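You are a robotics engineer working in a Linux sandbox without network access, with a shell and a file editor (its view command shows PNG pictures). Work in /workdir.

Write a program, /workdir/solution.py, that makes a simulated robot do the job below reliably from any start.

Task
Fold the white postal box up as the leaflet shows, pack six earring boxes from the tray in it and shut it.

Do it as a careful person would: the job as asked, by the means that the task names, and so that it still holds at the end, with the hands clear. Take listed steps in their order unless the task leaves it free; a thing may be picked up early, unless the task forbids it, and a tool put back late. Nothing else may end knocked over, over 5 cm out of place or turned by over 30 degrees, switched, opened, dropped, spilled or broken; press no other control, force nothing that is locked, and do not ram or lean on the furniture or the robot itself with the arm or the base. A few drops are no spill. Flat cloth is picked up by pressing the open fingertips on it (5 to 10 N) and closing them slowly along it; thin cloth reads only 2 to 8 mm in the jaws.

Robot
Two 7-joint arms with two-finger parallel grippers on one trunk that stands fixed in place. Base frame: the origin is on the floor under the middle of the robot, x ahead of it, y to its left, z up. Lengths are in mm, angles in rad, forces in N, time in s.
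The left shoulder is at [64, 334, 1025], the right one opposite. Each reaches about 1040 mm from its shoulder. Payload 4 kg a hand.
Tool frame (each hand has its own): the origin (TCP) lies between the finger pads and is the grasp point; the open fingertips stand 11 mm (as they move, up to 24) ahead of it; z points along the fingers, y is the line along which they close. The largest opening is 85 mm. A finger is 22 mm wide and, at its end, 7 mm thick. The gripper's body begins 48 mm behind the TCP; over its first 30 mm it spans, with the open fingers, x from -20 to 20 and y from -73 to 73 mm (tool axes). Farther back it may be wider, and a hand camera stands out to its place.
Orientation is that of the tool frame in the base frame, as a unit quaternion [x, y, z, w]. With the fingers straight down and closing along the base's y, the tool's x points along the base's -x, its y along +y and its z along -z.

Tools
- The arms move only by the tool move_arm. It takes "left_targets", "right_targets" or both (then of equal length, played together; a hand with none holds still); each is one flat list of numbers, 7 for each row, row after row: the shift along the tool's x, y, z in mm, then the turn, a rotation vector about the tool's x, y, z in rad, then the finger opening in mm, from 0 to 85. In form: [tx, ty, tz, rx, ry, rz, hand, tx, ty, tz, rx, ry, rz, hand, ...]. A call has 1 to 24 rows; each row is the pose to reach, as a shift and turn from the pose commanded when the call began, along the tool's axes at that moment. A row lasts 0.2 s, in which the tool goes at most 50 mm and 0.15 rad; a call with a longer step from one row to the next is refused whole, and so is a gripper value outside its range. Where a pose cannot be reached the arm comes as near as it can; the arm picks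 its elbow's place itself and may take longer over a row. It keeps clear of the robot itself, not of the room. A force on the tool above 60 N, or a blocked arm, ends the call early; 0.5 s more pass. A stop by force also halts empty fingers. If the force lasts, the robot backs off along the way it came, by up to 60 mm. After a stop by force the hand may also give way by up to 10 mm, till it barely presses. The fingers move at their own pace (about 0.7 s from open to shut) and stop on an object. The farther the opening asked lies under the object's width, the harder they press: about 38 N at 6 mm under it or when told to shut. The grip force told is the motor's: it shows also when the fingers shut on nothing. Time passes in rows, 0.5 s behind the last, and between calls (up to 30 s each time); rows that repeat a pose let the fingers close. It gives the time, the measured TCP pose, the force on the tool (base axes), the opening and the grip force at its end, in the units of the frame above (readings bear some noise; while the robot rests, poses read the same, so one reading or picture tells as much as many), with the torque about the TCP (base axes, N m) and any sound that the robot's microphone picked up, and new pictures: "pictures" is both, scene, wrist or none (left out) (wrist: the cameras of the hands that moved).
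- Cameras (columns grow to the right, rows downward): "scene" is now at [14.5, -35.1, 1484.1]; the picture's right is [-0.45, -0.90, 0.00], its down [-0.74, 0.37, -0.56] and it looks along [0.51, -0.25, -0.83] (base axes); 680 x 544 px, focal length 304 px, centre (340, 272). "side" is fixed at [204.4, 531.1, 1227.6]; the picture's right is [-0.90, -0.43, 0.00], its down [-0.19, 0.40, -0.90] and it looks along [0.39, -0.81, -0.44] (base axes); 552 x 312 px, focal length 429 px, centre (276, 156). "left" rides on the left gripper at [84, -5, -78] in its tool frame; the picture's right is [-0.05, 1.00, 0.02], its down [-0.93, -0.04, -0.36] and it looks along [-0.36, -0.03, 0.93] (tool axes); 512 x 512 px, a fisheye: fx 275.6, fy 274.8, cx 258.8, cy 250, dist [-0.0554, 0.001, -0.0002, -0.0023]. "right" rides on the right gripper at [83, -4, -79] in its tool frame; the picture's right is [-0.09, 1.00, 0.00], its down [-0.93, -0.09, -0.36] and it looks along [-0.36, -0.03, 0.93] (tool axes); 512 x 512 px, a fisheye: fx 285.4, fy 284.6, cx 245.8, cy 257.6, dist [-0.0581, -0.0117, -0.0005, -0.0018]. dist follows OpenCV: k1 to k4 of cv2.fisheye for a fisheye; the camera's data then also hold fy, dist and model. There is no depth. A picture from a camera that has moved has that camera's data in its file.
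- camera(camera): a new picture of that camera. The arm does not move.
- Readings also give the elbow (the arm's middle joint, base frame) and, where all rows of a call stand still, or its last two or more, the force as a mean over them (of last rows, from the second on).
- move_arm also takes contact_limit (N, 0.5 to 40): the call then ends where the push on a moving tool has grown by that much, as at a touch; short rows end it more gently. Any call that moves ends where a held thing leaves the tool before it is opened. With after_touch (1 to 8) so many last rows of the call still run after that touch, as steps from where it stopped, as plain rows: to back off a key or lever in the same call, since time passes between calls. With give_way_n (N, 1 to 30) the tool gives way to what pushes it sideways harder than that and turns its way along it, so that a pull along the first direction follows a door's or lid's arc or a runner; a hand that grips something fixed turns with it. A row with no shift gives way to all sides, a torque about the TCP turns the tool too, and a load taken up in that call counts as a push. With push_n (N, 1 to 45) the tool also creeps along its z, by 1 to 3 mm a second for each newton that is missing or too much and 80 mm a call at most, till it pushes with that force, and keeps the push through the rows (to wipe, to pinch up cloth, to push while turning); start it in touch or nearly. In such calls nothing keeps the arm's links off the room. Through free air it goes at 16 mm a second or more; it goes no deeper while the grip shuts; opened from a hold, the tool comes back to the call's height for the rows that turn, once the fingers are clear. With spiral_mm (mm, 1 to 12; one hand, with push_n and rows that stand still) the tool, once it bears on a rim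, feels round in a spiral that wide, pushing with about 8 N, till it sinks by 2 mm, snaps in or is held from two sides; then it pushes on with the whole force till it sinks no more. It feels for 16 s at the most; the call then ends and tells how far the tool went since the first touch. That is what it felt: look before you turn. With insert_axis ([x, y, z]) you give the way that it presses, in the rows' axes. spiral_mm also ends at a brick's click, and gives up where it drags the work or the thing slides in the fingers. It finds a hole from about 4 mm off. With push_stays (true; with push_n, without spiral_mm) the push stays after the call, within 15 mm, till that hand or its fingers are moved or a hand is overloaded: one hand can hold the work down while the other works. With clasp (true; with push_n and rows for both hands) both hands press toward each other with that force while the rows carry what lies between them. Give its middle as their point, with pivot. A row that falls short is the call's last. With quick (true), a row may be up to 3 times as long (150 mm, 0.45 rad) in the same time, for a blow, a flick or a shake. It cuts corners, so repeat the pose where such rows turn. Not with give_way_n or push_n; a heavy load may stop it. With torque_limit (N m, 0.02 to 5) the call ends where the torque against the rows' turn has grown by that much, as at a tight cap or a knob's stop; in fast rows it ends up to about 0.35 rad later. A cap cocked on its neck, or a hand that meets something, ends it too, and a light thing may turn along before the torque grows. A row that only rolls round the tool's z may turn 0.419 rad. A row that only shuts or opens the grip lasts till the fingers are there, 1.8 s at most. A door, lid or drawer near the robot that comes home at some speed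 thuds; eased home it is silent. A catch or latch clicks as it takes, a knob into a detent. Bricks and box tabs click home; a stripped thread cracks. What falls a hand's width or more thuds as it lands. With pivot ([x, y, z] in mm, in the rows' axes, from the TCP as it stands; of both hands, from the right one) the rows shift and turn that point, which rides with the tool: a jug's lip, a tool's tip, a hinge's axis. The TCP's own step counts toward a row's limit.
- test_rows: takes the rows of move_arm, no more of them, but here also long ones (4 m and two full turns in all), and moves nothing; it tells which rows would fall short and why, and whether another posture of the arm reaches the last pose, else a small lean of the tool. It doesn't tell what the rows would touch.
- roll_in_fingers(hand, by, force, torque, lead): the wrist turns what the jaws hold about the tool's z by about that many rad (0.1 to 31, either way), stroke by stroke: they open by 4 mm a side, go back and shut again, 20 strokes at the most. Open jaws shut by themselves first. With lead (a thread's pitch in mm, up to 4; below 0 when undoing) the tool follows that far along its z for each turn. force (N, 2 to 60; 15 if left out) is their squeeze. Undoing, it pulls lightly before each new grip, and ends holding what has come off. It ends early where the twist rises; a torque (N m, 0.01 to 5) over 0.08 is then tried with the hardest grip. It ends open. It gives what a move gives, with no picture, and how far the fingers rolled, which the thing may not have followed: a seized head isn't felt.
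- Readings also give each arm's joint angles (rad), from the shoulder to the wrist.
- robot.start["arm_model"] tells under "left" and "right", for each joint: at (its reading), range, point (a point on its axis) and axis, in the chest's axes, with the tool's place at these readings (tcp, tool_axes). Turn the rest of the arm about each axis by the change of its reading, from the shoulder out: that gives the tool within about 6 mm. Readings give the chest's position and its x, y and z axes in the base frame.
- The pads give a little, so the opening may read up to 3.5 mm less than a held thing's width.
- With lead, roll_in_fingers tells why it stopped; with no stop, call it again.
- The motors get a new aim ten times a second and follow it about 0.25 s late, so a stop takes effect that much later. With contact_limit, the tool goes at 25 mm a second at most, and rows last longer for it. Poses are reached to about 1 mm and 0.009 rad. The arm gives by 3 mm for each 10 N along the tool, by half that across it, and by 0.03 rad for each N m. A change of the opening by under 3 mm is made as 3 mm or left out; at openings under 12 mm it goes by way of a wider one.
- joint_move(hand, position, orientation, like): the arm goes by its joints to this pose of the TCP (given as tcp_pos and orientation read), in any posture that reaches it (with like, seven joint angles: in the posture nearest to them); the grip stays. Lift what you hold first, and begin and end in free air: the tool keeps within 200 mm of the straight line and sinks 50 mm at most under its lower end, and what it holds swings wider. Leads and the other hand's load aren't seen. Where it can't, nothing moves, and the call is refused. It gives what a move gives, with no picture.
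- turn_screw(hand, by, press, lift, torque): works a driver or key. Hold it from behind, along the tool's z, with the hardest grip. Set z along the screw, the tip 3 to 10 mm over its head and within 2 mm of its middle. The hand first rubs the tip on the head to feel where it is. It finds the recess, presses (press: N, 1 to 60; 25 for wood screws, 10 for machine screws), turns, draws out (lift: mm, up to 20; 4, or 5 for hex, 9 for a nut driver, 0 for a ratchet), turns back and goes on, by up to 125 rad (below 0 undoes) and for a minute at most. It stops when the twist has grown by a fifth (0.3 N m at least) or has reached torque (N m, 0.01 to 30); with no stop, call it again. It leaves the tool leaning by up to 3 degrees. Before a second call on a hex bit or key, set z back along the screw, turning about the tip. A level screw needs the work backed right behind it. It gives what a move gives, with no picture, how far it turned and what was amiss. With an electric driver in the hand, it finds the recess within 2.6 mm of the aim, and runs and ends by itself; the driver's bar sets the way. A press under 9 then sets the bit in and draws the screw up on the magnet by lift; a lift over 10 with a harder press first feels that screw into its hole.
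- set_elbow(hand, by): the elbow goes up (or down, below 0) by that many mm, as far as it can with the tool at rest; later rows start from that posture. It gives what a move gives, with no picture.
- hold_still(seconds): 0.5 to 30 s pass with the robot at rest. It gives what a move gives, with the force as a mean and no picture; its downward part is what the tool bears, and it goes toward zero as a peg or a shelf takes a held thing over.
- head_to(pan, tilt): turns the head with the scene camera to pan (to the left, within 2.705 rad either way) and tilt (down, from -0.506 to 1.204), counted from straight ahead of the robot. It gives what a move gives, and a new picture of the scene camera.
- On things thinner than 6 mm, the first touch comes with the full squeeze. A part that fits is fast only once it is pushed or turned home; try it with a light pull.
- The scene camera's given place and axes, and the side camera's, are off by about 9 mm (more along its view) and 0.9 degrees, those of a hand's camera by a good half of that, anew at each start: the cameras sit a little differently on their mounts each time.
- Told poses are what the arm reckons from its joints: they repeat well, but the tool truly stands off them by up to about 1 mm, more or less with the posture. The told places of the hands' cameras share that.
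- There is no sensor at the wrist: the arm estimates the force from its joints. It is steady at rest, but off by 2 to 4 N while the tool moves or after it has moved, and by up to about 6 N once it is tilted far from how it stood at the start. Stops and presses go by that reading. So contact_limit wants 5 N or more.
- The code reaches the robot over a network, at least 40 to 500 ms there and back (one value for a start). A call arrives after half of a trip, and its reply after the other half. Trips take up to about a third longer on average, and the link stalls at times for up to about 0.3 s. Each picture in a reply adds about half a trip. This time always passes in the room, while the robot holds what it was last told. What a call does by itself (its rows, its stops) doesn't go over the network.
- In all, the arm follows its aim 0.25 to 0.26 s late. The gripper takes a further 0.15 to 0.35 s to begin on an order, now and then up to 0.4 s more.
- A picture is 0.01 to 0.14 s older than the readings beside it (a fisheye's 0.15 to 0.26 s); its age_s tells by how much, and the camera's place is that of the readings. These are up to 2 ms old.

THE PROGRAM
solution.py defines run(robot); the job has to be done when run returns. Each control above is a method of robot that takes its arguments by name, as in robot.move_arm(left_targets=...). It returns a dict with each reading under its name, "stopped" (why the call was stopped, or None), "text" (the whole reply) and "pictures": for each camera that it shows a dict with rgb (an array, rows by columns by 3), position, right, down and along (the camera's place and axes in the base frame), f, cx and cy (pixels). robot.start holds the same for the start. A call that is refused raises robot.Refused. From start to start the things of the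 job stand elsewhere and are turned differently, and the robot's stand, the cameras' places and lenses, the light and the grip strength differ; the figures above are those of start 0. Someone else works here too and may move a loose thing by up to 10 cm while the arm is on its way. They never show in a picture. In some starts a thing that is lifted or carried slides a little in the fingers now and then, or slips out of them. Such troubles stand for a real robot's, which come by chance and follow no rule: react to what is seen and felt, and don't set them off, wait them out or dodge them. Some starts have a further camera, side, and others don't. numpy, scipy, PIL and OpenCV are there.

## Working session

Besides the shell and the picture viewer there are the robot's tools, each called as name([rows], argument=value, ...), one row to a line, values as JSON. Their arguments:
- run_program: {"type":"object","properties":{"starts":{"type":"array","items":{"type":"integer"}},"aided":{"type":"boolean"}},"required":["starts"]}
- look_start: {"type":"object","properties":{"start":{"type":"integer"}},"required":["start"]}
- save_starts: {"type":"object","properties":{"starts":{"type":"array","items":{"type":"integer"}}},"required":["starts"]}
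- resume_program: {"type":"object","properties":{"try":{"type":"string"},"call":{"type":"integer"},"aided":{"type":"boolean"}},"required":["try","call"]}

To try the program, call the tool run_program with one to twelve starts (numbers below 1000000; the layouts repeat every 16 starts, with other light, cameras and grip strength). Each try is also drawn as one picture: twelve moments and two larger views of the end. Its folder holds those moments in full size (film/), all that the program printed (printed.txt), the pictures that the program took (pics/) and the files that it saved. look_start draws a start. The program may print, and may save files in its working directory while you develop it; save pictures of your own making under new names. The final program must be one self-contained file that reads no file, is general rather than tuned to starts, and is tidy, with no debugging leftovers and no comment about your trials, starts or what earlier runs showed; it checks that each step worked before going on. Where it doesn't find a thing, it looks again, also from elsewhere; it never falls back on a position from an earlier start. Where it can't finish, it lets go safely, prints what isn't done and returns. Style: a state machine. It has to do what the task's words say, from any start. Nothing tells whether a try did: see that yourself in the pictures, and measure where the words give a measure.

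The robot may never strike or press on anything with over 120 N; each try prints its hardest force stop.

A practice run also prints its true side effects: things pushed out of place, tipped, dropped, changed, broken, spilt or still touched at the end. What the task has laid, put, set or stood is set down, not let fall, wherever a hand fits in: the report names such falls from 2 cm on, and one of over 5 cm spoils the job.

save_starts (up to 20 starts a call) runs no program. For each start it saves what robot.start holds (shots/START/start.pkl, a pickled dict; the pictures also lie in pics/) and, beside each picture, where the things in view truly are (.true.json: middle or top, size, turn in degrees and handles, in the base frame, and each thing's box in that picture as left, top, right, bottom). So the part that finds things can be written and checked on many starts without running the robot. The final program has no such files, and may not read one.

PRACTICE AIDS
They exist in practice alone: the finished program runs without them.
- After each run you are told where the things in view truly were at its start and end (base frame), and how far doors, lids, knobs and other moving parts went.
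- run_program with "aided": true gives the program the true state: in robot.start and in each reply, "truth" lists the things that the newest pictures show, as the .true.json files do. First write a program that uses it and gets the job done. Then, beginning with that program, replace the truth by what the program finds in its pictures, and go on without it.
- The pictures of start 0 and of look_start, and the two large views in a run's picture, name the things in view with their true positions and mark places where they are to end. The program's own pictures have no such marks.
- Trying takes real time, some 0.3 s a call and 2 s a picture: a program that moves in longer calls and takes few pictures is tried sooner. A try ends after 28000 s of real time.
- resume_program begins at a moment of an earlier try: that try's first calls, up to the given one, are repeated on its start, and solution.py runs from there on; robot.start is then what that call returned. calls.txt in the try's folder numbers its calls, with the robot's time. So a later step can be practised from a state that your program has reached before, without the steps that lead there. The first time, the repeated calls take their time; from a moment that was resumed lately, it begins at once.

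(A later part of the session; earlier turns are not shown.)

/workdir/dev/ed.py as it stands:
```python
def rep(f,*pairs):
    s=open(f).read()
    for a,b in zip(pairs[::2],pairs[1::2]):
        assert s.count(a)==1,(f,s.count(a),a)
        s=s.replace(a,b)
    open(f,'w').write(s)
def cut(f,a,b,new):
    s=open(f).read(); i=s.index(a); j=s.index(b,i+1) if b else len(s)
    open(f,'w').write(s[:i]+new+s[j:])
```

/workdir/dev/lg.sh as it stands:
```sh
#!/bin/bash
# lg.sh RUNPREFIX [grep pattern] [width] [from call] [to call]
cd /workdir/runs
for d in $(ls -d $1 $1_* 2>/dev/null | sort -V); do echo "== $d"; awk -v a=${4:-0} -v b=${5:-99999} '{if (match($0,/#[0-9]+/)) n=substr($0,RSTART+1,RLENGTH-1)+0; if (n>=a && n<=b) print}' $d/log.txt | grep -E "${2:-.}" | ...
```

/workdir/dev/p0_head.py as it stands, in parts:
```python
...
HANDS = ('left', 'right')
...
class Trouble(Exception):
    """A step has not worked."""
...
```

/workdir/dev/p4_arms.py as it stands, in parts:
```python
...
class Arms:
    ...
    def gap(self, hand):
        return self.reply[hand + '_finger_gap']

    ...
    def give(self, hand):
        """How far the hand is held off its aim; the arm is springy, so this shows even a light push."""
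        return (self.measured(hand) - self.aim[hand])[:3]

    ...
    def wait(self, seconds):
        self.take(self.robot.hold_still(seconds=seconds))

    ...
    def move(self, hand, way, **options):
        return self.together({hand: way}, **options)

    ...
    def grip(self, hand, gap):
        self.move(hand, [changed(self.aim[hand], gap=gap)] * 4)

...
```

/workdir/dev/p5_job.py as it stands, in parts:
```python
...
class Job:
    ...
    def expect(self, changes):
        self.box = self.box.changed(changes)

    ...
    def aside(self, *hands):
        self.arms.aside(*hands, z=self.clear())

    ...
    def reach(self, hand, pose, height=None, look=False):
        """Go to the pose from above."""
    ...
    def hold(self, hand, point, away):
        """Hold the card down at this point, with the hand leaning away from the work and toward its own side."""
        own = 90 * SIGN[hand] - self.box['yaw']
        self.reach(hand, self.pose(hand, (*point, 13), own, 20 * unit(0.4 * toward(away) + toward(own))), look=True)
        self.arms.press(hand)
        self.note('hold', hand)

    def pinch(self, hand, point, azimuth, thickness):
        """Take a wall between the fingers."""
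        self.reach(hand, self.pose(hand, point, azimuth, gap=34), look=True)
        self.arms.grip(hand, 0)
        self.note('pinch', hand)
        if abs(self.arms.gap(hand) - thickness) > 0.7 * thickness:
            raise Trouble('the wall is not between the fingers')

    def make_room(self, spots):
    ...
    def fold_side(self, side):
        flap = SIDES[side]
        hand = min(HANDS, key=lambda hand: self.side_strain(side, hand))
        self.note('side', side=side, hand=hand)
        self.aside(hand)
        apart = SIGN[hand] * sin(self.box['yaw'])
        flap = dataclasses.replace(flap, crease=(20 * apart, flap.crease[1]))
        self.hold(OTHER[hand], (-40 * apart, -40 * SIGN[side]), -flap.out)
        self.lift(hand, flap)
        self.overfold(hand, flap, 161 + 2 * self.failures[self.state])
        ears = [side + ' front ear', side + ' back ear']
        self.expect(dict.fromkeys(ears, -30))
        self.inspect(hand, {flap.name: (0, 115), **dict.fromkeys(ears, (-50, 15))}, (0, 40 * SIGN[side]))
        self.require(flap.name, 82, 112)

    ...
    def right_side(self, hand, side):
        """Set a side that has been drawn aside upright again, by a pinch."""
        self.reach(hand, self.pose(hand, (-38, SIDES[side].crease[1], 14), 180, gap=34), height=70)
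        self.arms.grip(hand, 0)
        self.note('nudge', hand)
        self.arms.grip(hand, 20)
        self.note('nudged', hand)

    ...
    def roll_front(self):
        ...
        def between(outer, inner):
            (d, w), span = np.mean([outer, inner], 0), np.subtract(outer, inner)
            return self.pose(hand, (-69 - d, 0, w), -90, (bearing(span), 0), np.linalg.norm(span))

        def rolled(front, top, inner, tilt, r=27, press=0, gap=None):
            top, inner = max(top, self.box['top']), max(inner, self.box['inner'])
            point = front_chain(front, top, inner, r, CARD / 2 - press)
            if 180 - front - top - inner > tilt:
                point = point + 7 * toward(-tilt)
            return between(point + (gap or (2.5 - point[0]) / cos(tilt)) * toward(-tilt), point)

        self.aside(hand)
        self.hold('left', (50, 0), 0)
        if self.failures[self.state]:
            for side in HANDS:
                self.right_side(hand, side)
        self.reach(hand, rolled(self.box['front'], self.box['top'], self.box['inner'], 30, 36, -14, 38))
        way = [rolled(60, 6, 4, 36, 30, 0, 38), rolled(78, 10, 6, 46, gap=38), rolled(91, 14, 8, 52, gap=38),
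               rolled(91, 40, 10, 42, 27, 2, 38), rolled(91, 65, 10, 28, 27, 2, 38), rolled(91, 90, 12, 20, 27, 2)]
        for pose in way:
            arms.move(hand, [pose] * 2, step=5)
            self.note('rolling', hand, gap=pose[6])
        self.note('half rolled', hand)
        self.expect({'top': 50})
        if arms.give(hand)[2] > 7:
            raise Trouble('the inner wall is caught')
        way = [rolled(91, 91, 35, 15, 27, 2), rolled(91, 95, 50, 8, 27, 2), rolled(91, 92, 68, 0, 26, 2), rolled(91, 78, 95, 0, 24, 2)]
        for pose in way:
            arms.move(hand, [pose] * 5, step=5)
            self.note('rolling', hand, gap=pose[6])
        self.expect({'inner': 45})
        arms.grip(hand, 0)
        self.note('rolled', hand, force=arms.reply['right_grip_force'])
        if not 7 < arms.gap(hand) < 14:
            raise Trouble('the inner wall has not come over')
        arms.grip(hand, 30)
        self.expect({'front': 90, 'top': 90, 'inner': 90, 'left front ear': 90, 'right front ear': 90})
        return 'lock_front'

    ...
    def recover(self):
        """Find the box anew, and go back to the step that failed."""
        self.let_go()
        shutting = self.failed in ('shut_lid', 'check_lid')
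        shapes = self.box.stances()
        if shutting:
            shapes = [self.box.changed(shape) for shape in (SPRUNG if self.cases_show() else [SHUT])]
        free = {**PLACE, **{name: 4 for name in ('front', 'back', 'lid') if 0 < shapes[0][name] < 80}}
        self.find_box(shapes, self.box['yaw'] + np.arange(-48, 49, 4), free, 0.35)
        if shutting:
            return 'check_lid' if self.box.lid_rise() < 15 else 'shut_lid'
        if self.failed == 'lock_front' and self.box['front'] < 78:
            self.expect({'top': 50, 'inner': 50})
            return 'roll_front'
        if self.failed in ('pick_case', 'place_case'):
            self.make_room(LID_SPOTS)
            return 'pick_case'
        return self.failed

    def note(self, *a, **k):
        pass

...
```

```bash
cd /workdir/dev; python - <<'E'
from ed import *
cut('p5_job.py','''        way = [rolled(60, 6, 4, 36, 30, 0, 38)''','''        for pose in way:''','''        way = [rolled(60, 6, 4, 36, 32, 0, 38), rolled(78, 10, 6, 44, 31, 0, 38), rolled(91, 14, 8, 50, 31, 0, 38),
               rolled(90, 40, 10, 38, 30, 2, 38), rolled(89, 67, 10, 28, 23, 2, 38), rolled(89, 92, 12, 20, 23, 2)]
''')
rep('p5_job.py','''rolled(91, 91, 35, 15, 27, 2), rolled(91, 95, 50, 8, 27, 2), rolled(91, 92, 68, 0, 26, 2), rolled(91, 78, 95, 0, 24, 2)]''',
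'''rolled(90, 92, 35, 15, 24, 2), rolled(91, 95, 50, 8, 27, 2)]
        way += [between((outer, 3), (inner, 3)) for outer, inner in ((2, -22.5), (2, -17), (2, -12), (2.5, -6.5))]''',
'''        arms.grip(hand, 0)
        self.note('rolled', hand, force=arms.reply['right_grip_force'])
''','''        arms.grip(hand, 0)
        self.note('rolled', hand, force=arms.reply['right_grip_force'])
        arms.wait(3)
        self.note('rolled', hand, force=arms.reply['right_grip_force'])
''')
E
./build.py --maxt 0 --resume 057_start127 roll_front --resume 057_start23 roll_front --stop fold_back_ears
```

```text
057_start127 resume at call 194
057_start23 resume at call 170
```

resume_program(try="057_start127", call=194, aided=true)

```text
start 127: the program ran to its end; ended at 478 s after 37 calls; force stops 0; side effects: none; picture: runs/065_start127/film.png
truly, at the start (base frame, mm): white postal box middle [435.0, 22.0, 749.0], turned -40.0 degrees; earring box middle [477.0, -218.0, 760.0], turned 115.0 degrees; white postal box inside top [436.0, 23.0, 751.0], turned -40.0 degrees; earring box middle [611.0, -289.0, 760.0], turned 38.0 degrees; earring box middle [532.0, -298.0, 760.0], turned 164.0 degrees; earring box middle [467.0, -283.0, 760.0], turned -119.0 degrees; earring box middle [546.0, -224.0, 760.0], turned -74.0 degrees; earring box middle [608.0, -222.0, 760.0], turned -31.0 degrees; white postal box left side middle [350.0, 92.0, 749.0], turned to 0.0 degrees (shut 90.0, open 0.0); white postal box front wall middle [379.0, -46.0, 749.0], turned to -0.0 degrees (shut 90.0, open 0.0); white postal box left front ear middle [294.0, 24.0, 749.0], turned to 0.0 degrees (shut 90.0, open 0.0); white postal box wall top middle [365.0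, -62.0, 749.0], turned to -0.0 degrees (shut 90.0, open 0.0); white postal box inner wall middle [351.0, -79.0, 749.0], turned to 0.0 degrees (shut 90.0, open 0.0); white postal box back wall middle [491.0, 90.0, 749.0], turned to -0.0 degrees (shut 90.0, open 0.0); white postal box left back ear middle [406.0, 159.0, 749.0], turned to 0.0 degrees (shut 90.0, open 0.0); white postal box right side middle [520.0, -48.0, 749.0], turned to 0.0 degrees (shut 90.0, open 0.0)
truly, at the end (base frame, mm): white postal box middle [421.0, 25.0, 750.0], turned 4.0 degrees; earring box middle [477.0, -218.0, 760.0], turned 115.0 degrees; white postal box inside top [421.0, 26.0, 751.0], turned 4.0 degrees; earring box middle [611.0, -289.0, 760.0], turned 38.0 degrees; earring box middle [532.0, -298.0, 760.0], turned 164.0 degrees; earring box middle [467.0, -283.0, 760.0], turned -119.0 degrees; earring box middle [546.0, -224.0, 760.0], turned -74.0 degrees; earring box middle [608.0, -222.0, 760.0], turned -31.0 degrees; white postal box left side middle [331.0, 18.0, 768.0], turned to 91.6 degrees (shut 90.0, open 0.0); white postal box wall top middle [427.0, -41.0, 786.0], turned to 92.5 degrees (shut 90.0, open 0.0); white postal box left front ear middle [359.0, -46.0, 767.0], turned to 89.5 degrees (shut 90.0, open 0.0); white postal box inner wall middle [426.0, -37.0, 768.0], turned to 86.4 degrees (shut 90.0, open 0.0); white postal box front wall middle [427.0, -45.0, 768.0], turned to 89.2 degrees (shut 90.0, open 0.0); white postal box left back ear middle [312.0, 99.0, 768.0], turned to -34.7 degrees (shut 90.0, open 0.0); white postal box right front ear middle [495.0, -36.0, 767.0], turned to 89.5 degrees (shut 90.0, open 0.0); white postal box back wall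 middle [415.0, 112.0, 750.0], turned to -0.1 degrees (shut 90.0, open 0.0)
truly, parts that move: white postal box left side turns from 90 (shut) to 0 (open) degrees: 0 at the start, 0 to 91.6 on the way, 91.6 at the end; white postal box front wall turns from 90 (shut) to 0 (open) degrees: -0 at the start, -0 to 91.6 on the way, 89.2 at the end; white postal box left front ear turns from 90 (shut) to 0 (open) degrees: 0 at the start, 0 to 106.8 on the way, 89.5 at the end; white postal box wall top turns from 90 (shut) to 0 (open) degrees: -0 at the start, -0 to 98.6 on the way, 92.5 at the end; white postal box inner wall turns from 90 (shut) to 0 (open) degrees: 0 at the start, 0 to 108.4 on the way, 86.4 at the end; white postal box back wall turns from 90 (shut) to 0 (open) degrees: -0 at the start, -0.1 to -0 on the way, -0.1 at the end; white postal box left back ear turns from 90 (shut) to 0 (open) degrees: 0 at the start, -34.7 to 0 on the way, -34.7 at the end; white postal box right side turns from 90 (shut) to 0 (open) degrees: 0 at the start, 0 to 91.3 on the way, 91.3 at the end
```

resume_program(try="057_start23", call=170, aided=true)

```text
start 23: the program ran to its end; ended at 411 s after 27 calls; force stops 0; side effects: post box is still touched; post box front is still touched; post box inner is still touched; picture: runs/066_start23/film.png
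truly, at the start (base frame, mm): white postal box middle [608.0, -100.0, 734.0], turned 5.0 degrees; earring box middle [533.0, -395.0, 744.0], turned 91.0 degrees; white postal box inside top [607.0, -98.0, 735.0], turned 5.0 degrees; earring box middle [530.0, -317.0, 744.0], turned -156.0 degrees; earring box middle [599.0, -316.0, 744.0], turned -173.0 degrees; earring box middle [590.0, -392.0, 744.0], turned 79.0 degrees; earring box middle [684.0, -392.0, 744.0], turned 172.0 degrees; earring box middle [656.0, -300.0, 744.0], turned 166.0 degrees; spray bottle trigger middle [210.0, -706.0, 978.0], turned to -0.0 degrees (shut 0.0, open 20.0); white postal box left lid wing middle [492.0, 63.0, 734.0], turned to 0.0 degrees (shut 90.0, open 0.0); white postal box left back ear middle [491.0, -23.0, 734.0], turned to 0.0 degrees (shut 90.0, open 0.0); white postal box left side middle [498.0, -110.0, 734.0], turned to 0.0 degrees (shut 90.0, open 0.0); spray bottle middle [177.0, -689.0, 887.0], turned 153.0 degrees; white postal box lid middle [593.0, 70.0, 734.0], turned to -0.0 degrees (shut 90.0, open 0.0); white postal box back wall middle [600.0, -13.0, 734.0], turned to -0.0 degrees (shut 90.0, open 0.0); white postal box lid flap middle [586.0, 147.0, 734.0], turned to 0.0 degrees (shut 90.0, open 0.0)
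truly, at the end (base frame, mm): white postal box middle [545.0, -63.0, 734.0], turned -2.0 degrees; earring box middle [533.0, -395.0, 744.0], turned 91.0 degrees; white postal box inside top [546.0, -61.0, 735.0], turned -2.0 degrees; earring box middle [530.0, -317.0, 744.0], turned -156.0 degrees; earring box middle [599.0, -316.0, 744.0], turned -173.0 degrees; earring box middle [590.0, -392.0, 744.0], turned 79.0 degrees; earring box middle [684.0, -392.0, 744.0], turned 172.0 degrees; earring box middle [656.0, -300.0, 744.0], turned 166.0 degrees; white postal box wall top middle [543.0, -129.0, 772.0], turned to 73.5 degrees (shut 90.0, open 0.0); white postal box inner wall middle [543.0, -122.0, 755.0], turned to 96.6 degrees (shut 90.0, open 0.0); white postal box front wall middle [543.0, -132.0, 753.0], turned to 89.0 degrees (shut 90.0, open 0.0); white postal box back wall middle [549.0, 25.0, 734.0], turned to 0.1 degrees (shut 90.0, open 0.0); white postal box right front ear middle [612.0, -131.0, 753.0], turned to 89.7 degrees (shut 90.0, open 0.0); white postal box left front ear middle [475.0, -125.0, 751.0], turned to 90.7 degrees (shut 90.0, open 0.0); white postal box right back ear middle [646.0, 20.0, 752.0], turned to -13.0 degrees (shut 90.0, open 0.0); white postal box left back ear middle [446.0, 25.0, 753.0], turned to -34.5 degrees (shut 90.0, open 0.0)
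truly, parts that move: spray bottle trigger turns from 0 (shut) to 20 (open) degrees: -0 at the start, -0 to -0 on the way, -0 at the end; white postal box left lid wing turns from 90 (shut) to 0 (open) degrees: 0 at the start, 0 to 0 on the way, 0 at the end; white postal box left back ear turns from 90 (shut) to 0 (open) degrees: 0 at the start, -34.5 to 0 on the way, -34.5 at the end; white postal box left side turns from 90 (shut) to 0 (open) degrees: 0 at the start, 0 to 89.4 on the way, 89.4 at the end; white postal box lid turns from 90 (shut) to 0 (open) degrees: -0 at the start, -0.1 to -0 on the way, -0.1 at the end; white postal box back wall turns from 90 (shut) to 0 (open) degrees: -0 at the start, -0 to 0.1 on the way, 0.1 at the end; white postal box lid flap turns from 90 (shut) to 0 (open) degrees: 0 at the start, 0 to 0 on the way, 0 at the end; white postal box left front ear turns from 90 (shut) to 0 (open) degrees: 97 at the start, 90.7 to 108.1 on the way, 90.7 at the end
roll_front: the inner wall has not come over
```

```bash
cd /workdir/dev; ./lg.sh 065 'roll|lock' 220 | grep -v STATE;  ./lg.sh 066 'roll|lock' 220 | grep -v STATE
```

```text
== 065_start127
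#206 rolling gap=38 | r [-123.4 -0.7 53.4] e=[0.7 -0 0.1] f=[-0.1 -0.6 0.6] g=37.6 || {y=25 front=63.2}
#207 rolling gap=38 | r [-95.4 -0.2 56.8] e=[0.2 -0.4 0.1] f=[1 -0.6 2.5] g=37.6 || {inner=3 top=4 front=82.1}
#208 rolling gap=38 | r [-73.8 -0.7 54.6] e=[0.7 -0.9 1.1] f=[-0.8 -2.2 3.3] g=38 || {inner=8.5 top=10.9 front=91 rfe=95.7}
#209 rolling gap=38 | r [-63 -0.5 47.4] e=[0.6 -0.6 1.4] f=[-0.2 -3.5 5 ] g=38 || {top=36.9 inner=12.3 lfe=106.8 rfe=106.6}
#210 rolling gap=38 | r [-58.7 -0.4 39.2] e=[0.5 -0.1 2.1] f=[-0.9 -1.8 5.5] g=38.4 || {top=61.4}
#211 rolling gap=32.1 | r [-55.5 -0.6 29.5] e=[0.5 0.9 2.3] f=[0.2 1 4.7] g=32.8 || {top=87.9 inner=10.4 lfe=100.4 rfe=100.2}
#211 half rolled | r [-55.5 -0.6 29.5] e=[0.5 0.9 2.3] f=[0.2 1 4.7] g=32.8
#213 rolling gap=28.3 | r [-57.5 -0.9 22 ] e=[0.9 0.4 2.2] f=[-1 1.2 8.2] g=28.8 || {top=98.6 inner=21.8 rfe=94.8 lfe=94.9}
#214 rolling gap=24 | r [-59.9 -0.7 15.1] e=[0.8 -0.2 1.6] f=[0.7 0.4 6.2] g=24 || {inner=46.4 lfe=93.3 rfe=93.2}
#215 rolling gap=24.5 | r [-59.1 -0.3 3.2] e=[0.3 -0.3 0.2] f=[1 -0.2 5.3] g=26.4 || {inner=53.2 rfe=92.2}
#216 rolling gap=19 | r [-60.7 -0.3 3 ] e=[0.2 0.8 -0 ] f=[1.9 1.3 5.2] g=24 || {inner=58.8 front=88.4 top=97 lfe=90.4 rfe=90.3}
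#217 rolling gap=14 | r [-62.9 -0.3 3.3] e=[0.2 1.1 0.3] f=[1.9 3 4 ] g=20 || {inner=79.1 top=83.8 lfe=89.4}
#218 rolling gap=9 | r [-66 -0 3] e=[-0 1 0] f=[1.9 3.7 4.5] g=14 || {yaw=94 inner=101.2 top=71.5}
#219 rolled force=17.5 | r [-68.3 -0.1 3.6] e=[0.2 -1.3 0.6] f=[1.6 0.7 6 ] g=9.2 || {inner=108.4 front=89.9}
#220 rolled force=17.5 | r [-68.3 -0.1 3.6] e=[0.2 -1.3 0.6] f=[1.6 0.6 5.9] g=9.2
#226 locked clicks=2 | r [-62.2 -0.4 39 ] e=[0.2 1.8 10 ] f=[-4.6 -1.4 20 ] g=0 || {top=92.3 inner=86.5 ls=91.6 rs=91.3}
== 066_start23
#183 rolling gap=38 | r [-123.4 -0.8 53.5] e=[0.8 -0.1 0.2] f=[-0.1 0.1 0.6] g=38.5 || {x=545 y=-62 front=64.2}
#184 rolling gap=38 | r [-95.1 -0.4 56.8] e=[0.4 -0.1 0.1] f=[0.4 -0.8 -0.8] g=38.5 || {inner=3 top=4 front=83.5}
#185 rolling gap=38 | r [-73.5 -0.9 54.5] e=[0.9 -0.8 1 ] f=[0.3 -3.3 1.6] g=38.9 || {inner=9.2 top=11.7 front=91.1 rfe=97.1}
#186 rolling gap=38 | r [-63.5 -0.8 47 ] e=[0.7 -1.2 1 ] f=[-0.6 -5.7 4 ] g=38.9 || {top=38.2 inner=12.4 lfe=108.1 rfe=107.9}
#187 rolling gap=38 | r [-59.3 -0.8 39.1] e=[0.8 -0.8 2 ] f=[1.8 -4.1 4.6] g=38.9 || {top=61.9}
#188 rolling gap=32.1 | r [-56.4 -1.2 31.7] e=[1.2 -0.1 4.4] f=[0.4 -2.5 9.1] g=32.9 || {top=81.8 inner=13.7 lfe=106.6 rfe=106.6}
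#188 half rolled | r [-56.4 -1.2 31.7] e=[1.2 -0.1 4.4] f=[0.4 -2.5 9.1] g=32.9
#190 rolling gap=28.3 | r [-58.6 -1.8 23.4] e=[1.8 -0.8 3.6] f=[0.3 -3.1 6.8] g=29.2 || {top=91.8 inner=27.4 rfe=97.8 lfe=98.2}
#191 rolling gap=24 | r [-60.7 -2 16.6] e=[2 -1.2 3.1] f=[1.4 -3.2 5.8] g=25.2 || {top=97.8 inner=41.8 rfe=93.3 lfe=93.5}
#192 rolling gap=24.5 | r [-61.2 -2.3 8.2] e=[2.2 -2.5 5.2] f=[1.6 -4.7 10.7] g=25.2 || {top=98.8 inner=52.3}
#193 rolling gap=19 | r [-62.6 -2.2 7.8] e=[2.2 -1.2 4.8] f=[0 -4.3 10.2] g=22.9 || {top=96.6 inner=59 front=88.7 rfe=90.6 lfe=91}
#194 rolling gap=14 | r [-64.7 -2.5 7.9] e=[2.5 -0.8 4.9] f=[1 -3.5 10.7] g=18.9 || {top=82.4 inner=80.8}
#195 rolling gap=9 | r [-65.9 -2.5 7.9] e=[2.5 0.9 4.9] f=[0.7 -2.6 10 ] g=15.5 || {top=75.2 inner=93.7}
#196 rolled force=20.6 | r [-66.1 -2.5 8.2] e=[2.5 0.8 5.2] f=[0.5 -2.6 9.8] g=15.5
#197 rolled force=19.4 | r [-66.3 -2.5 8.2] e=[2.5 0.5 5.2] f=[0.7 -2.8 10.2] g=14.8 || {y=-63 top=73.6 inner=96.6}
 at [('roll_front', 1285)]
```

```bash
cd /workdir/dev; python - <<'E'
from ed import *
rep('p5_job.py','''between((outer, 3), (inner, 3)) for outer, inner in ((2, -22.5), (2, -17), (2, -12), (2.5, -6.5))]''',
'''between((outer, w), (inner, w)) for outer, inner, w in ((2.5, -23, -2), (2, -17, 2), (3, -11, 5), (4, -5, 5))]''')
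E
./build.py --maxt 0 --resume 057_start127 roll_front --resume 057_start23 roll_front --stop fold_back_ears
```

```text
057_start127 resume at call 194
057_start23 resume at call 170
```

resume_program(try="057_start127", call=194, aided=true)

```text
start 127: the program ran to its end; ended at 481 s after 39 calls; force stops 0; side effects: none; picture: runs/067_start127/film.png
truly, at the start (base frame, mm): white postal box middle [435.0, 22.0, 749.0], turned -40.0 degrees; earring box middle [477.0, -218.0, 760.0], turned 115.0 degrees; white postal box inside top [436.0, 23.0, 751.0], turned -40.0 degrees; earring box middle [611.0, -289.0, 760.0], turned 38.0 degrees; earring box middle [532.0, -298.0, 760.0], turned 164.0 degrees; earring box middle [467.0, -283.0, 760.0], turned -119.0 degrees; earring box middle [546.0, -224.0, 760.0], turned -74.0 degrees; earring box middle [608.0, -222.0, 760.0], turned -31.0 degrees; white postal box left side middle [350.0, 92.0, 749.0], turned to 0.0 degrees (shut 90.0, open 0.0); white postal box front wall middle [379.0, -46.0, 749.0], turned to -0.0 degrees (shut 90.0, open 0.0); white postal box left front ear middle [294.0, 24.0, 749.0], turned to 0.0 degrees (shut 90.0, open 0.0); white postal box wall top middle [365.0, -62.0, 749.0], turned to -0.0 degrees (shut 90.0, open 0.0); white postal box inner wall middle [351.0, -79.0, 749.0], turned to 0.0 degrees (shut 90.0, open 0.0); white postal box back wall middle [491.0, 90.0, 749.0], turned to -0.0 degrees (shut 90.0, open 0.0); white postal box left back ear middle [406.0, 159.0, 749.0], turned to 0.0 degrees (shut 90.0, open 0.0); white postal box right side middle [520.0, -48.0, 749.0], turned to 0.0 degrees (shut 90.0, open 0.0)
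truly, at the end (base frame, mm): white postal box middle [421.0, 24.0, 750.0], turned 4.0 degrees; earring box middle [477.0, -218.0, 760.0], turned 115.0 degrees; white postal box inside top [421.0, 26.0, 751.0], turned 4.0 degrees; earring box middle [611.0, -289.0, 760.0], turned 38.0 degrees; earring box middle [532.0, -298.0, 760.0], turned 164.0 degrees; earring box middle [467.0, -283.0, 760.0], turned -119.0 degrees; earring box middle [546.0, -224.0, 760.0], turned -74.0 degrees; earring box middle [608.0, -222.0, 760.0], turned -31.0 degrees; white postal box left side middle [330.0, 17.0, 768.0], turned to 90.9 degrees (shut 90.0, open 0.0); white postal box wall top middle [426.0, -42.0, 786.0], turned to 91.4 degrees (shut 90.0, open 0.0); white postal box left front ear middle [358.0, -47.0, 767.0], turned to 89.5 degrees (shut 90.0, open 0.0); white postal box inner wall middle [426.0, -38.0, 768.0], turned to 87.6 degrees (shut 90.0, open 0.0); white postal box front wall middle [426.0, -45.0, 768.0], turned to 89.2 degrees (shut 90.0, open 0.0); white postal box left back ear middle [312.0, 99.0, 768.0], turned to -34.7 degrees (shut 90.0, open 0.0); white postal box right front ear middle [494.0, -36.0, 768.0], turned to 89.5 degrees (shut 90.0, open 0.0); white postal box back wall middle [414.0, 112.0, 750.0], turned to -0.2 degrees (shut 90.0, open 0.0)
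truly, parts that move: white postal box left side turns from 90 (shut) to 0 (open) degrees: 0 at the start, 0 to 90.9 on the way, 90.9 at the end; white postal box front wall turns from 90 (shut) to 0 (open) degrees: -0 at the start, -0 to 91.6 on the way, 89.2 at the end; white postal box left front ear turns from 90 (shut) to 0 (open) degrees: 0 at the start, 0 to 106.4 on the way, 89.5 at the end; white postal box wall top turns from 90 (shut) to 0 (open) degrees: -0 at the start, -0 to 98.5 on the way, 91.4 at the end; white postal box inner wall turns from 90 (shut) to 0 (open) degrees: 0 at the start, 0 to 109 on the way, 87.6 at the end; white postal box back wall turns from 90 (shut) to 0 (open) degrees: -0 at the start, -0.2 to 0.7 on the way, -0.2 at the end; white postal box left back ear turns from 90 (shut) to 0 (open) degrees: 0 at the start, -34.7 to 0 on the way, -34.7 at the end; white postal box right side turns from 90 (shut) to 0 (open) degrees: 0 at the start, 0 to 90.9 on the way, 90.9 at the end
```

resume_program(try="057_start23", call=170, aided=true)

```text
start 23: the program ran to its end; ended at 434 s after 40 calls; force stops 0; side effects: none; picture: runs/068_start23/film.png
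truly, at the start (base frame, mm): white postal box middle [608.0, -100.0, 734.0], turned 5.0 degrees; earring box middle [533.0, -395.0, 744.0], turned 91.0 degrees; white postal box inside top [607.0, -98.0, 735.0], turned 5.0 degrees; earring box middle [530.0, -317.0, 744.0], turned -156.0 degrees; earring box middle [599.0, -316.0, 744.0], turned -173.0 degrees; earring box middle [590.0, -392.0, 744.0], turned 79.0 degrees; earring box middle [684.0, -392.0, 744.0], turned 172.0 degrees; earring box middle [656.0, -300.0, 744.0], turned 166.0 degrees; spray bottle trigger middle [210.0, -706.0, 978.0], turned to -0.0 degrees (shut 0.0, open 20.0); white postal box left lid wing middle [492.0, 63.0, 734.0], turned to 0.0 degrees (shut 90.0, open 0.0); white postal box left back ear middle [491.0, -23.0, 734.0], turned to 0.0 degrees (shut 90.0, open 0.0); white postal box left side middle [498.0, -110.0, 734.0], turned to 0.0 degrees (shut 90.0, open 0.0); spray bottle middle [177.0, -689.0, 887.0], turned 153.0 degrees; white postal box lid middle [593.0, 70.0, 734.0], turned to -0.0 degrees (shut 90.0, open 0.0); white postal box back wall middle [600.0, -13.0, 734.0], turned to -0.0 degrees (shut 90.0, open 0.0); white postal box lid flap middle [586.0, 147.0, 734.0], turned to 0.0 degrees (shut 90.0, open 0.0)
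truly, at the end (base frame, mm): white postal box middle [545.0, -63.0, 734.0], turned -3.0 degrees; earring box middle [533.0, -395.0, 744.0], turned 91.0 degrees; white postal box inside top [545.0, -61.0, 735.0], turned -3.0 degrees; earring box middle [530.0, -317.0, 744.0], turned -156.0 degrees; earring box middle [599.0, -316.0, 744.0], turned -173.0 degrees; earring box middle [590.0, -392.0, 744.0], turned 79.0 degrees; earring box middle [684.0, -392.0, 744.0], turned 172.0 degrees; earring box middle [656.0, -300.0, 744.0], turned 166.0 degrees; white postal box left side middle [454.0, -58.0, 753.0], turned to 92.0 degrees (shut 90.0, open 0.0); white postal box wall top middle [541.0, -129.0, 771.0], turned to 83.4 degrees (shut 90.0, open 0.0); white postal box left front ear middle [473.0, -125.0, 751.0], turned to 89.5 degrees (shut 90.0, open 0.0); white postal box inner wall middle [541.0, -125.0, 754.0], turned to 95.4 degrees (shut 90.0, open 0.0); white postal box front wall middle [541.0, -132.0, 753.0], turned to 89.2 degrees (shut 90.0, open 0.0); white postal box left back ear middle [446.0, 25.0, 753.0], turned to -34.4 degrees (shut 90.0, open 0.0); white postal box back wall middle [549.0, 25.0, 734.0], turned to 0.0 degrees (shut 90.0, open 0.0); white postal box right front ear middle [610.0, -132.0, 753.0], turned to 89.4 degrees (shut 90.0, open 0.0)
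truly, parts that move: spray bottle trigger turns from 0 (shut) to 20 (open) degrees: -0 at the start, -0 to -0 on the way, -0 at the end; white postal box left lid wing turns from 90 (shut) to 0 (open) degrees: 0 at the start, 0 to 0 on the way, 0 at the end; white postal box left back ear turns from 90 (shut) to 0 (open) degrees: 0 at the start, -34.5 to 0 on the way, -34.4 at the end; white postal box left side turns from 90 (shut) to 0 (open) degrees: 0 at the start, 0 to 92 on the way, 92 at the end; white postal box lid turns from 90 (shut) to 0 (open) degrees: -0 at the start, -0.1 to -0 on the way, -0.1 at the end; white postal box back wall turns from 90 (shut) to 0 (open) degrees: -0 at the start, -0 to 0.8 on the way, 0 at the end; white postal box lid flap turns from 90 (shut) to 0 (open) degrees: 0 at the start, 0 to 0 on the way, 0 at the end; white postal box left front ear turns from 90 (shut) to 0 (open) degrees: 97 at the start, 89.5 to 108 on the way, 89.5 at the end
```

```bash
cd /workdir/dev; ./lg.sh 067 'roll|lock' 220 211 | grep -v STATE;  ./lg.sh 068 'roll|lock' 220 188 | grep -v STATE; ./lg.sh 057_start112 . 200 300 400 | grep -vE 'confirm|unwind' | sed -E 's/ Q \[.*\] ERR/ ERR/'
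```

```text
== 067_start127
#211 rolling gap=38 | r [-58.9 0 39 ] e=[0 -0.4 1.9] f=[0.8 -0.8 5.9] g=38.4 || {top=61.3}
#212 rolling gap=32.1 | r [-55.8 -0.1 29.5] e=[0 0.6 2.3] f=[-1 -0.9 6 ] g=32.8 || {top=88.6 inner=10 lfe=98.9 rfe=98.5}
#212 half rolled | r [-55.8 -0.1 29.5] e=[0 0.6 2.3] f=[-1 -0.9 6 ] g=32.8
#213 rolling gap=28.3 | r [-56.7 -0.2 23.6] e=[0.1 1.1 3.8] f=[-1.4 1.7 9.1] g=30 || {top=98.5 inner=16.5 lfe=94.9 rfe=94.9}
#215 rolling gap=24 | r [-59 -0.1 16.1] e=[0.1 0.6 2.5] f=[-0.4 0.7 6.2] g=25.2 || {inner=42.6 lfe=92.7 rfe=92.5}
#216 rolling gap=25.5 | r [-59.1 -0.6 2.6] e=[0.6 -0.3 4.6] f=[-0.6 -0.6 9.5] g=25.6 || {inner=54.3 front=90 lfe=91.7 rfe=91.4}
#217 rolling gap=19 | r [-60.6 -0.2 2.9] e=[0.1 0.9 0.9] f=[2.1 2.7 1.3] g=24 || {inner=59 front=88.2 top=97.1 lfe=89.8 rfe=89.7}
#218 rolling gap=14 | r [-63 -0.3 4.6] e=[0.1 2 -0.4] f=[1.4 5.2 -1.3] g=19.6 || {yaw=94 tip=1 inner=80.3 top=83.4}
#219 rolling gap=9 | r [-66 0.1 4 ] e=[-0.3 2.4 -1 ] f=[1.3 5.9 -2.8] g=14 || {y=24 tip=0 inner=100.6 top=71.8}
#220 rolled force=20.6 | r [-68.5 0.1 3.7] e=[-0.1 -0 -1.3] f=[0.1 3.9 -0.4] g=9.2 || {inner=109 front=89.9}
#221 rolled force=21.4 | r [-68.5 0.1 3.7] e=[-0.1 -0.1 -1.3] f=[0.3 3.6 -0.2] g=9.2
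#228 locked clicks=2 | r [-62.5 -0.5 38.8] e=[0.4 1.6 9.8] f=[-3.7 0.2 20.9] g=0 || {top=91.1 inner=87.8 rs=90.9 ls=90.9}
== 068_start23
#188 rolling gap=38 | r [-59.3 -0.6 39.5] e=[0.6 -0.8 2.4] f=[1 -2.5 4.4] g=38.9 || {top=61.2}
#189 rolling gap=32.1 | r [-56.3 -0.8 31.8] e=[0.8 0 4.5] f=[-0.3 -3.2 9.5] g=33.3 || {top=81.1 inner=13.4 lfe=105.5 rfe=105.6}
#189 half rolled | r [-56.3 -0.8 31.8] e=[0.8 0 4.5] f=[-0.3 -3.2 9.5] g=33.3
#190 rolling gap=28.3 | r [-57.3 -1 29.7] e=[1.1 0.4 9.9] f=[-3.5 -3.3 17.8] g=30.7 || {inner=22.1}
#192 rolling gap=24 | r [-60.5 -0.1 14.6] e=[0.1 -0.9 1.1] f=[-1.9 -2.8 3.9] g=25.5 || {top=97.9 inner=44 front=89.8 lfe=92.8 rfe=92}
#193 rolling gap=25.5 | r [-60.5 -1.5 3.2] e=[1.4 -1.8 5.2] f=[0 -4.5 11.6] g=25.9 || {inner=53.6 rfe=91.1}
#194 rolling gap=19 | r [-62.2 -1.7 3.1] e=[1.7 -0.8 1.1] f=[2.7 -3.8 3.6] g=23.7 || {inner=62.9 front=88.6 top=94 lfe=91.2 rfe=90}
#195 rolling gap=14 | r [-65.5 -1.4 5.1] e=[1.4 -0.6 0.1] f=[3.2 -2.9 0.8] g=16.6 || {tip=1 inner=91.7 top=76.5 lfe=89.5}
#196 rolling gap=9 | r [-69.2 -1 3.8] e=[1 -0.8 -1.2] f=[3.3 -2.6 -0.3] g=9.2 || {yaw=87 tip=0 inner=108.9 front=89.9 top=71.2}
#197 rolled force=13 | r [-69.8 -0.4 4.2] e=[0.3 -1.3 -0.8] f=[2.1 -3.1 0 ] g=9.2 || {y=-63}
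#198 rolled force=13.1 | r [-69.9 -0.1 4.1] e=[0 -1.4 -0.9] f=[1.7 -3.3 0.1] g=9.2
#205 locked clicks=2 | r [-62.7 -0.7 39.2] e=[0.7 1.3 10.2] f=[-4.6 -2.6 17.2] g=0 || {top=82.7 inner=96.1 rfe=91 ls=92 rs=88.3}
== 057_start112
#300 inspect shares=[0.69, 0.03] angles={} ERR -2,-1,0
#310 tipped | r [157.9 34.5 7.2] e=[0 0 0] f=[-2.9 -8.1 40 ] g=0 || {y=-100 z=746 tip=42 lid=2.7 back=39.8}
#314 edge off=-0.62 | l [180.2 -124.9 0.5] e=[4.4 0.2 2.5] f=[6.5 0.2 1.8] g=40.2
#315 first | l [180.8 -128.7 4.3] e=[-0.8 0.8 -0.7] f=[0.3 -0.9 -0.8] g=40.2 || {rw=5.2}
#316 lift | l [180.3 -114.9 21.6] e=[5.2 0.3 1.4] f=[9.3 -0.7 -1 ] g=40.2 || {rw=53.3}
#317 top | l [180.3 -76.2 11.4] e=[1.2 0.3 2.6] f=[1.8 0.7 3.7] g=40.2 || {rw=158.2}
#319 rest | l [180 -122.3 21.3] e=[-0.2 0 -0.3] f=[0.1 -0.6 -1.1] g=40.2 || {rw=96.2}
#325 inspect shares=[0.18, 0.78] angles={back=36.5 rw=97.9} ERR -0.1,14.1,-0.1 || {y=-119 z=744 tip=0}
#325 STATE name=fold_near_wing ERR -1.5,-0.6,-0.1
#329 room now=12.1 best=12.1 goal=[440 -115 90] ERR -1.5,-0.6,-0.1
#338 tipped | r [159 -34.1 7 ] e=[0 0 0] f=[-1.9 -9.5 40.3] g=0 || {y=-101 z=745 tip=41}
#342 edge off=2.8 | l [179.2 128.3 -0.7] e=[-7.8 -0.8 1.3] f=[-12.4 -0.5 7 ] g=47.6 || {y=-100}
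#343 first | l [180.2 129.4 4.4] e=[0.1 0.2 -0.6] f=[1.3 0.4 -0.6] g=41.3 || {lw=1.30}
#344 lift | l [179.9 109.2 20.4] e=[0.5 -0.1 0.2] f=[-0.1 -0.3 -1.8] g=40.2 || {x=451 y=-99 yaw=89 lw=0.00}
#345 top | l [180.3 75.6 8.3] e=[-0.6 0.3 -0.5] f=[0.5 -0.4 -1.6] g=40.2
#347 rest | l [180.2 121.9 21.7] e=[0.6 0.2 0.1] f=[0.7 -0.4 -1.8] g=40.2
#353 inspect shares=[0.17, 0.75] angles={back=37.9 lw=0.97} ERR -1.6,8.6,0.7 || {y=-117 z=744 tip=0}
#353 TROUBLE text=the left wing stands at 1 degrees ERR -2,-0.5,-0.2
 at [('fold_near_wing', 1349), ('fold_wing', 1139), ('require', 923)]
#353 STATE name=recover ERR -2,-0.5,-0.2
#358 found score=0.76 share=0.74 ERR -2,-0.5,-0.2
#358 STATE name=fold_near_wing ERR -0.5,-2.1,-0.2
#361 room now=12.6 best=12.2 goal=[450 -120 90] ERR -0.5,-2.1,-0.2
#370 tipped | r [157.9 -36.6 7.1] e=[0 0 0] f=[-3.7 -9.6 41 ] g=0 || {y=-98 z=746 tip=42}
#374 edge off=3.7 | l [179.9 129.2 0.9] e=[-8.7 0.1 2.9] f=[-13.3 1 9.6] g=40.6 || {x=452}
#375 first | l [180.7 129.1 5.2] e=[0.4 0.7 0.2] f=[0.6 0.7 -1.3] g=40.2 || {x=451 lw=1.30}
#376 lift | l [180.9 118 19.8] e=[-8.2 1.1 -0.4] f=[-13.2 1.9 0.6] g=40.2 || {y=-97 lw=41.8}
#377 top | l [180.3 76.2 8.7] e=[-1.5 0.4 1.1] f=[-2.8 0.9 1.6] g=40.2 || {lw=165.7}
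#379 rest | l [181 122.6 21.7] e=[-0 1 0.1] f=[0.9 0.3 -1.5] g=40.2 || {lw=99.8}
#385 inspect shares=[0.16, 0.56] angles={back=39.6 lw=102} ERR -3.7,11.2,-0.4 || {y=-117 z=744 tip=0 back=41.2}
#385 STATE name=fold_tuck ERR -1.6,-0,-0.5
#389 room now=12.3 best=10.6 goal=[450 -115 90] ERR -1.6,-0,-0.5
#396 tuck held | l [192.9 -0.5 122 ] e=[0.5 0.8 0.5] f=[0.9 0.2 -0.8] g=2.7 || {y=-115 tip=1 tuck=15 lid=5}
#397 tuck top | l [215.2 -0.2 80.7] e=[0.2 0.4 0.7] f=[0.6 -2.1 -1.1] g=2.7 || {y=-113 tip=17 tuck=91.4 lid=6.2 back=38.4}
```

```bash
cd /workdir/dev; python - <<'E'
from ed import *
rep('p5_job.py','rolled(89, 67, 10, 28, 23, 2, 38), rolled(89, 92, 12, 20, 23, 2)]','rolled(83, 72, 10, 28, 23, 2, 38), rolled(85, 95, 12, 20, 23, 2)]',
'rolled(90, 92, 35, 15, 24, 2)','rolled(88, 94, 35, 15, 24, 2)')
E
./build.py --maxt 0 --resume 057_start127 roll_front --resume 057_start23 roll_front --resume 052_start20 roll_front --stop fold_back_ears;  ./lg.sh 052_start20 'rolled|nudged|inspect' 200 100 220
```

```text
057_start127 resume at call 194
057_start23 resume at call 170
052_start20 resume at call 169
== 052_start20
#103 inspect shares=[0.62] angles={ls=93.4 lfe=-40 lbe=-38} ERR -1.3,-1.4,0.5 || {y=-85}
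#127 nudged | r [-38.2 91.9 13.9] e=[-0.4 -0.2 -0.1] f=[0.2 -1.6 -2.2] g=20.1
#137 nudged | r [-37.7 -91.7 14.8] e=[0.2 0.3 0.8] f=[1.5 -0.1 -2 ] g=20.1
#143 inspect shares=[0.76] angles={ls=91.2 rs=89.3 lfe=98.2 rfe=96} ERR -0.5,2.7,-0.1
#169 inspect shares=[0.86] angles={front=41.5 inner=-1.25 ls=90.9 rs=89.6} ERR -1.5,0.9,-0.4
#185 half rolled | r [-58.2 -1.4 35.9] e=[1.2 -4.4 10.5] f=[-4.5 -9.6 23.5] g=44.9 || {x=448 y=-90 yaw=88 inner=-5.8 top=-5.1 front=91.7 lfe=110.5 rfe=110.5}
#204 nudged | r [-37.5 91.3 14 ] e=[0.2 0.5 0 ] f=[1.6 0.5 -2.5] g=20.1
#208 nudged | r [-37.7 -91.6 13.9] e=[0.1 0.3 -0.1] f=[1.2 -0.4 -2.8] g=20.1
#214 half rolled | r [-54.1 -1.9 29.6] e=[1.8 -0.3 4.2] f=[-2.3 -3.9 6.1] g=38.1 || {y=-85 top=85.8 inner=13.2 front=91.4 rfe=105.6 lfe=105.4}
#218 rolled | r [-67.5 -0.7 3.6] e=[0.7 -1.5 0.6] f=[2.5 -2.9 0.5] g=9.2 || {inner=105.4 front=89.7 top=75 lfe=89.5 rfe=89.5 rs=92}
```

resume_program(try="057_start23", call=170, aided=true)

```text
start 23: the program ran to its end; ended at 435 s after 40 calls; force stops 0; side effects: none; picture: runs/069_start23/film.png
truly, at the start (base frame, mm): white postal box middle [608.0, -100.0, 734.0], turned 5.0 degrees; earring box middle [533.0, -395.0, 744.0], turned 91.0 degrees; white postal box inside top [607.0, -98.0, 735.0], turned 5.0 degrees; earring box middle [530.0, -317.0, 744.0], turned -156.0 degrees; earring box middle [599.0, -316.0, 744.0], turned -173.0 degrees; earring box middle [590.0, -392.0, 744.0], turned 79.0 degrees; earring box middle [684.0, -392.0, 744.0], turned 172.0 degrees; earring box middle [656.0, -300.0, 744.0], turned 166.0 degrees; spray bottle trigger middle [210.0, -706.0, 978.0], turned to -0.0 degrees (shut 0.0, open 20.0); white postal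 box left lid wing middle [492.0, 63.0, 734.0], turned to 0.0 degrees (shut 90.0, open 0.0); white postal box left back ear middle [491.0, -23.0, 734.0], turned to 0.0 degrees (shut 90.0, open 0.0); white postal box left side middle [498.0, -110.0, 734.0], turned to 0.0 degrees (shut 90.0, open 0.0); spray bottle middle [177.0, -689.0, 887.0], turned 153.0 degrees; white postal box lid middle [593.0, 70.0, 734.0], turned to -0.0 degrees (shut 90.0, open 0.0); white postal box back wall middle [600.0, -13.0, 734.0], turned to -0.0 degrees (shut 90.0, open 0.0); white postal box lid flap middle [586.0, 147.0, 734.0], turned to 0.0 degrees (shut 90.0, open 0.0)
truly, at the end (base frame, mm): white postal box middle [544.0, -68.0, 734.0], turned -3.0 degrees; earring box middle [533.0, -395.0, 744.0], turned 91.0 degrees; white postal box inside top [544.0, -67.0, 735.0], turned -3.0 degrees; earring box middle [530.0, -317.0, 744.0], turned -156.0 degrees; earring box middle [599.0, -316.0, 744.0], turned -173.0 degrees; earring box middle [590.0, -392.0, 744.0], turned 79.0 degrees; earring box middle [684.0, -392.0, 744.0], turned 172.0 degrees; earring box middle [656.0, -300.0, 744.0], turned 166.0 degrees; white postal box left side middle [453.0, -63.0, 753.0], turned to 90.8 degrees (shut 90.0, open 0.0); white postal box wall top middle [540.0, -134.0, 771.0], turned to 86.4 degrees (shut 90.0, open 0.0); white postal box left front ear middle [472.0, -130.0, 752.0], turned to 89.5 degrees (shut 90.0, open 0.0); white postal box inner wall middle [540.0, -130.0, 753.0], turned to 92.5 degrees (shut 90.0, open 0.0); white postal box left back ear middle [445.0, 21.0, 752.0], turned to -34.4 degrees (shut 90.0, open 0.0); white postal box front wall middle [540.0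, -138.0, 753.0], turned to 89.2 degrees (shut 90.0, open 0.0); white postal box back wall middle [548.0, 19.0, 734.0], turned to -0.1 degrees (shut 90.0, open 0.0); white postal box right front ear middle [609.0, -138.0, 753.0], turned to 89.4 degrees (shut 90.0, open 0.0)
truly, parts that move: spray bottle trigger turns from 0 (shut) to 20 (open) degrees: -0 at the start, -0 to -0 on the way, -0 at the end; white postal box left lid wing turns from 90 (shut) to 0 (open) degrees: 0 at the start, 0 to 0 on the way, 0 at the end; white postal box left back ear turns from 90 (shut) to 0 (open) degrees: 0 at the start, -34.5 to 0 on the way, -34.4 at the end; white postal box left side turns from 90 (shut) to 0 (open) degrees: 0 at the start, 0 to 90.8 on the way, 90.8 at the end; white postal box lid turns from 90 (shut) to 0 (open) degrees: -0 at the start, -0.1 to -0 on the way, -0.1 at the end; white postal box back wall turns from 90 (shut) to 0 (open) degrees: -0 at the start, -1.4 to 0.8 on the way, -0.1 at the end; white postal box lid flap turns from 90 (shut) to 0 (open) degrees: 0 at the start, 0 to 0 on the way, 0 at the end; white postal box left front ear turns from 90 (shut) to 0 (open) degrees: 97 at the start, 89.5 to 107.9 on the way, 89.5 at the end
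```

```bash
cd /workdir/dev; ./lg.sh 069 'roll|lock' 220 | grep -v STATE
```

```text
== 069_start23
#183 rolling gap=38 | r [-123.4 -0.8 53.5] e=[0.8 -0.1 0.2] f=[-0.1 0.1 0.6] g=38.5 || {x=545 y=-62 front=64.2}
#184 rolling gap=38 | r [-95.1 -0.5 56.4] e=[0.5 -0.2 -0.2] f=[-0.5 -0.9 -1.7] g=38.5 || {inner=2.9 top=3.9 front=83.3}
#185 rolling gap=38 | r [-73.3 -0.9 54.1] e=[0.9 -0.6 0.6] f=[0 -2.7 0.6] g=38.9 || {inner=9.7 top=12.3 front=91.1 lfe=97.9 rfe=97.6}
#186 rolling gap=38 | r [-63.5 -1 47.2] e=[0.9 -1.2 1.2] f=[-0.3 -5.8 4.1] g=38.9 || {top=37.8 inner=12.4 lfe=107.9 rfe=107.6}
#187 rolling gap=38 | r [-60.7 -0.8 40.3] e=[0.9 1.8 3 ] f=[1.8 -2 5.6] g=39.2 || {top=58.3 lfe=106.2 rfe=105.8}
#188 rolling gap=29.4 | r [-58.6 -1.2 33.4] e=[1.1 -0.9 5.4] f=[-1.3 -3.9 10.2] g=28.9 || {top=82.4 inner=11.4 lfe=98.5 rfe=98.6}
#188 half rolled | r [-58.6 -1.2 33.4] e=[1.1 -0.9 5.4] f=[-1.3 -3.9 10.2] g=28.9
#190 rolling gap=27 | r [-59.3 -1.7 23.7] e=[1.7 -0.9 3.8] f=[-1 -4.1 9.1] g=28.1 || {top=97.9 inner=20.2 rfe=95.1 lfe=95.1}
#192 rolling gap=24 | r [-60.7 -0.8 13.9] e=[0.8 -1.2 0.4] f=[0.6 -2.8 2.5] g=25.5 || {inner=45.1 front=90.1 lfe=92.4 rfe=92.1}
#193 rolling gap=25.5 | r [-60.7 -1.8 3 ] e=[1.7 -2 5 ] f=[0.8 -5.4 10.8] g=25.9 || {inner=53.9}
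#194 rolling gap=19 | r [-62.4 -1.5 2.9] e=[1.5 -0.9 0.9] f=[2.5 -4.6 5.6] g=23.7 || {inner=61.1 front=88.5 top=95.4 lfe=90.4 rfe=89.8}
#195 rolling gap=14 | r [-65.2 -1.5 5.1] e=[1.5 -0.3 0.1] f=[3 -3.1 1.2] g=17.8 || {y=-63 tip=1 inner=87.9 top=78.7 lfe=89.5}
#196 rolling gap=9 | r [-69.4 -1.1 3.4] e=[1.1 -0.9 -1.6] f=[2 -2.7 -0.8] g=9.2 || {yaw=87 tip=0 inner=107.6 front=89.8 top=72.7}
#197 rolled force=9.4 | r [-69.8 -0.8 3.7] e=[0.7 -1.3 -1.3] f=[1.5 -3.1 -0.4] g=9.2
#198 rolled force=8.9 | r [-69.9 -0.7 3.7] e=[0.6 -1.4 -1.3] f=[1.4 -3.2 -0.4] g=9.2
#205 locked clicks=2 | r [-61.3 -0.9 34.9] e=[1 2.6 5.9] f=[-0.7 1.7 9.9] g=0 || {y=-64 tip=3 top=86.4 inner=92.5 ls=90.8 rs=88.5 back=-1.40}
```

```bash
cd /workdir/dev; python - <<'E'
from ed import *
cut('p5_job.py','''        self.aside(hand)
        self.hold('left', (50, 0), 0)
        if self.failures[self.state]:''','''        arms.grip(hand, 30)
        self.expect({'front': 90, 'top': 90''','''        def follow(*way):
            for pose in way:
                arms.move(hand, [pose] * 4, step=5)
                self.note('rolling', hand, gap=pose[6])

        self.aside(hand)
        self.hold('left', (50, 0), 0)
        if self.failures[self.state]:
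            for side in HANDS:
                self.right_side(hand, side)
        self.reach(hand, rolled(self.box['front'], 0, 0, 30, 36, -14, 38))
        follow(rolled(60, 6, 4, 36, 31, 0, 38), rolled(78, 10, 6, 44, 30, 0, 38), rolled(91, 14, 8, 50, 30, 0, 38),
               rolled(90, 40, 10, 38, 30, 2, 38), rolled(83, 72, 10, 28, 23, 2, 38), rolled(85, 95, 12, 20, 23, 2))
        self.note('half rolled', hand)
        if arms.gap(hand) > 40:
            raise Trouble('the finger has slid off the inner wall')
        self.expect({'top': 50})
        if arms.give(hand)[2] > 9:
            raise Trouble('the inner wall is caught')
        if self.failures[self.state] == 0 and FORCE: raise Trouble('forced')  # dev
        follow(rolled(88, 94, 35, 15, 24, 2), rolled(91, 95, 50, 8, 27, 2), between((2.5, -2), (-23, -2)))
        self.expect({'inner': 35})
        if self.failures[self.state] == 1 and FORCE: raise Trouble('forced')  # dev
        follow(between((2, 2), (-17, 2)), between((3, 5), (-11, 5)), between((4, 5), (-5, 5)))
        arms.grip(hand, 0)
        self.note('rolled', hand, force=arms.reply['right_grip_force'])
        if not 7 < arms.gap(hand) < 14:
            raise Trouble('the inner wall has not come over')
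''')
rep('p5_job.py','def rolled(front, top, inner, tilt, r=27, press=0, gap=None):','def rolled(front, top, inner, tilt, r, press, gap=None):',
'''            top, inner = max(top, self.box['top']), max(inner, self.box['inner'])
''','''            if self.box['top'] > top:  # already creased
                top, tilt, r = self.box['top'], 30, 26
            inner = max(inner, self.box['inner'])
''',"self.expect({'top': 50, 'inner': 50})","self.expect({'top': 50, 'inner': 45})")
rep('build.py','''\\nKEEP=''','''\\nFORCE={"--force" in a}\\nKEEP=''')
E
./build.py --maxt 3 --force --resume 057_start127 roll_front --resume 057_start23 roll_front --resume 052_start20 roll_front --stop fold_back_ears
```

```text
057_start127 resume at call 194
057_start23 resume at call 170
052_start20 resume at call 169
```

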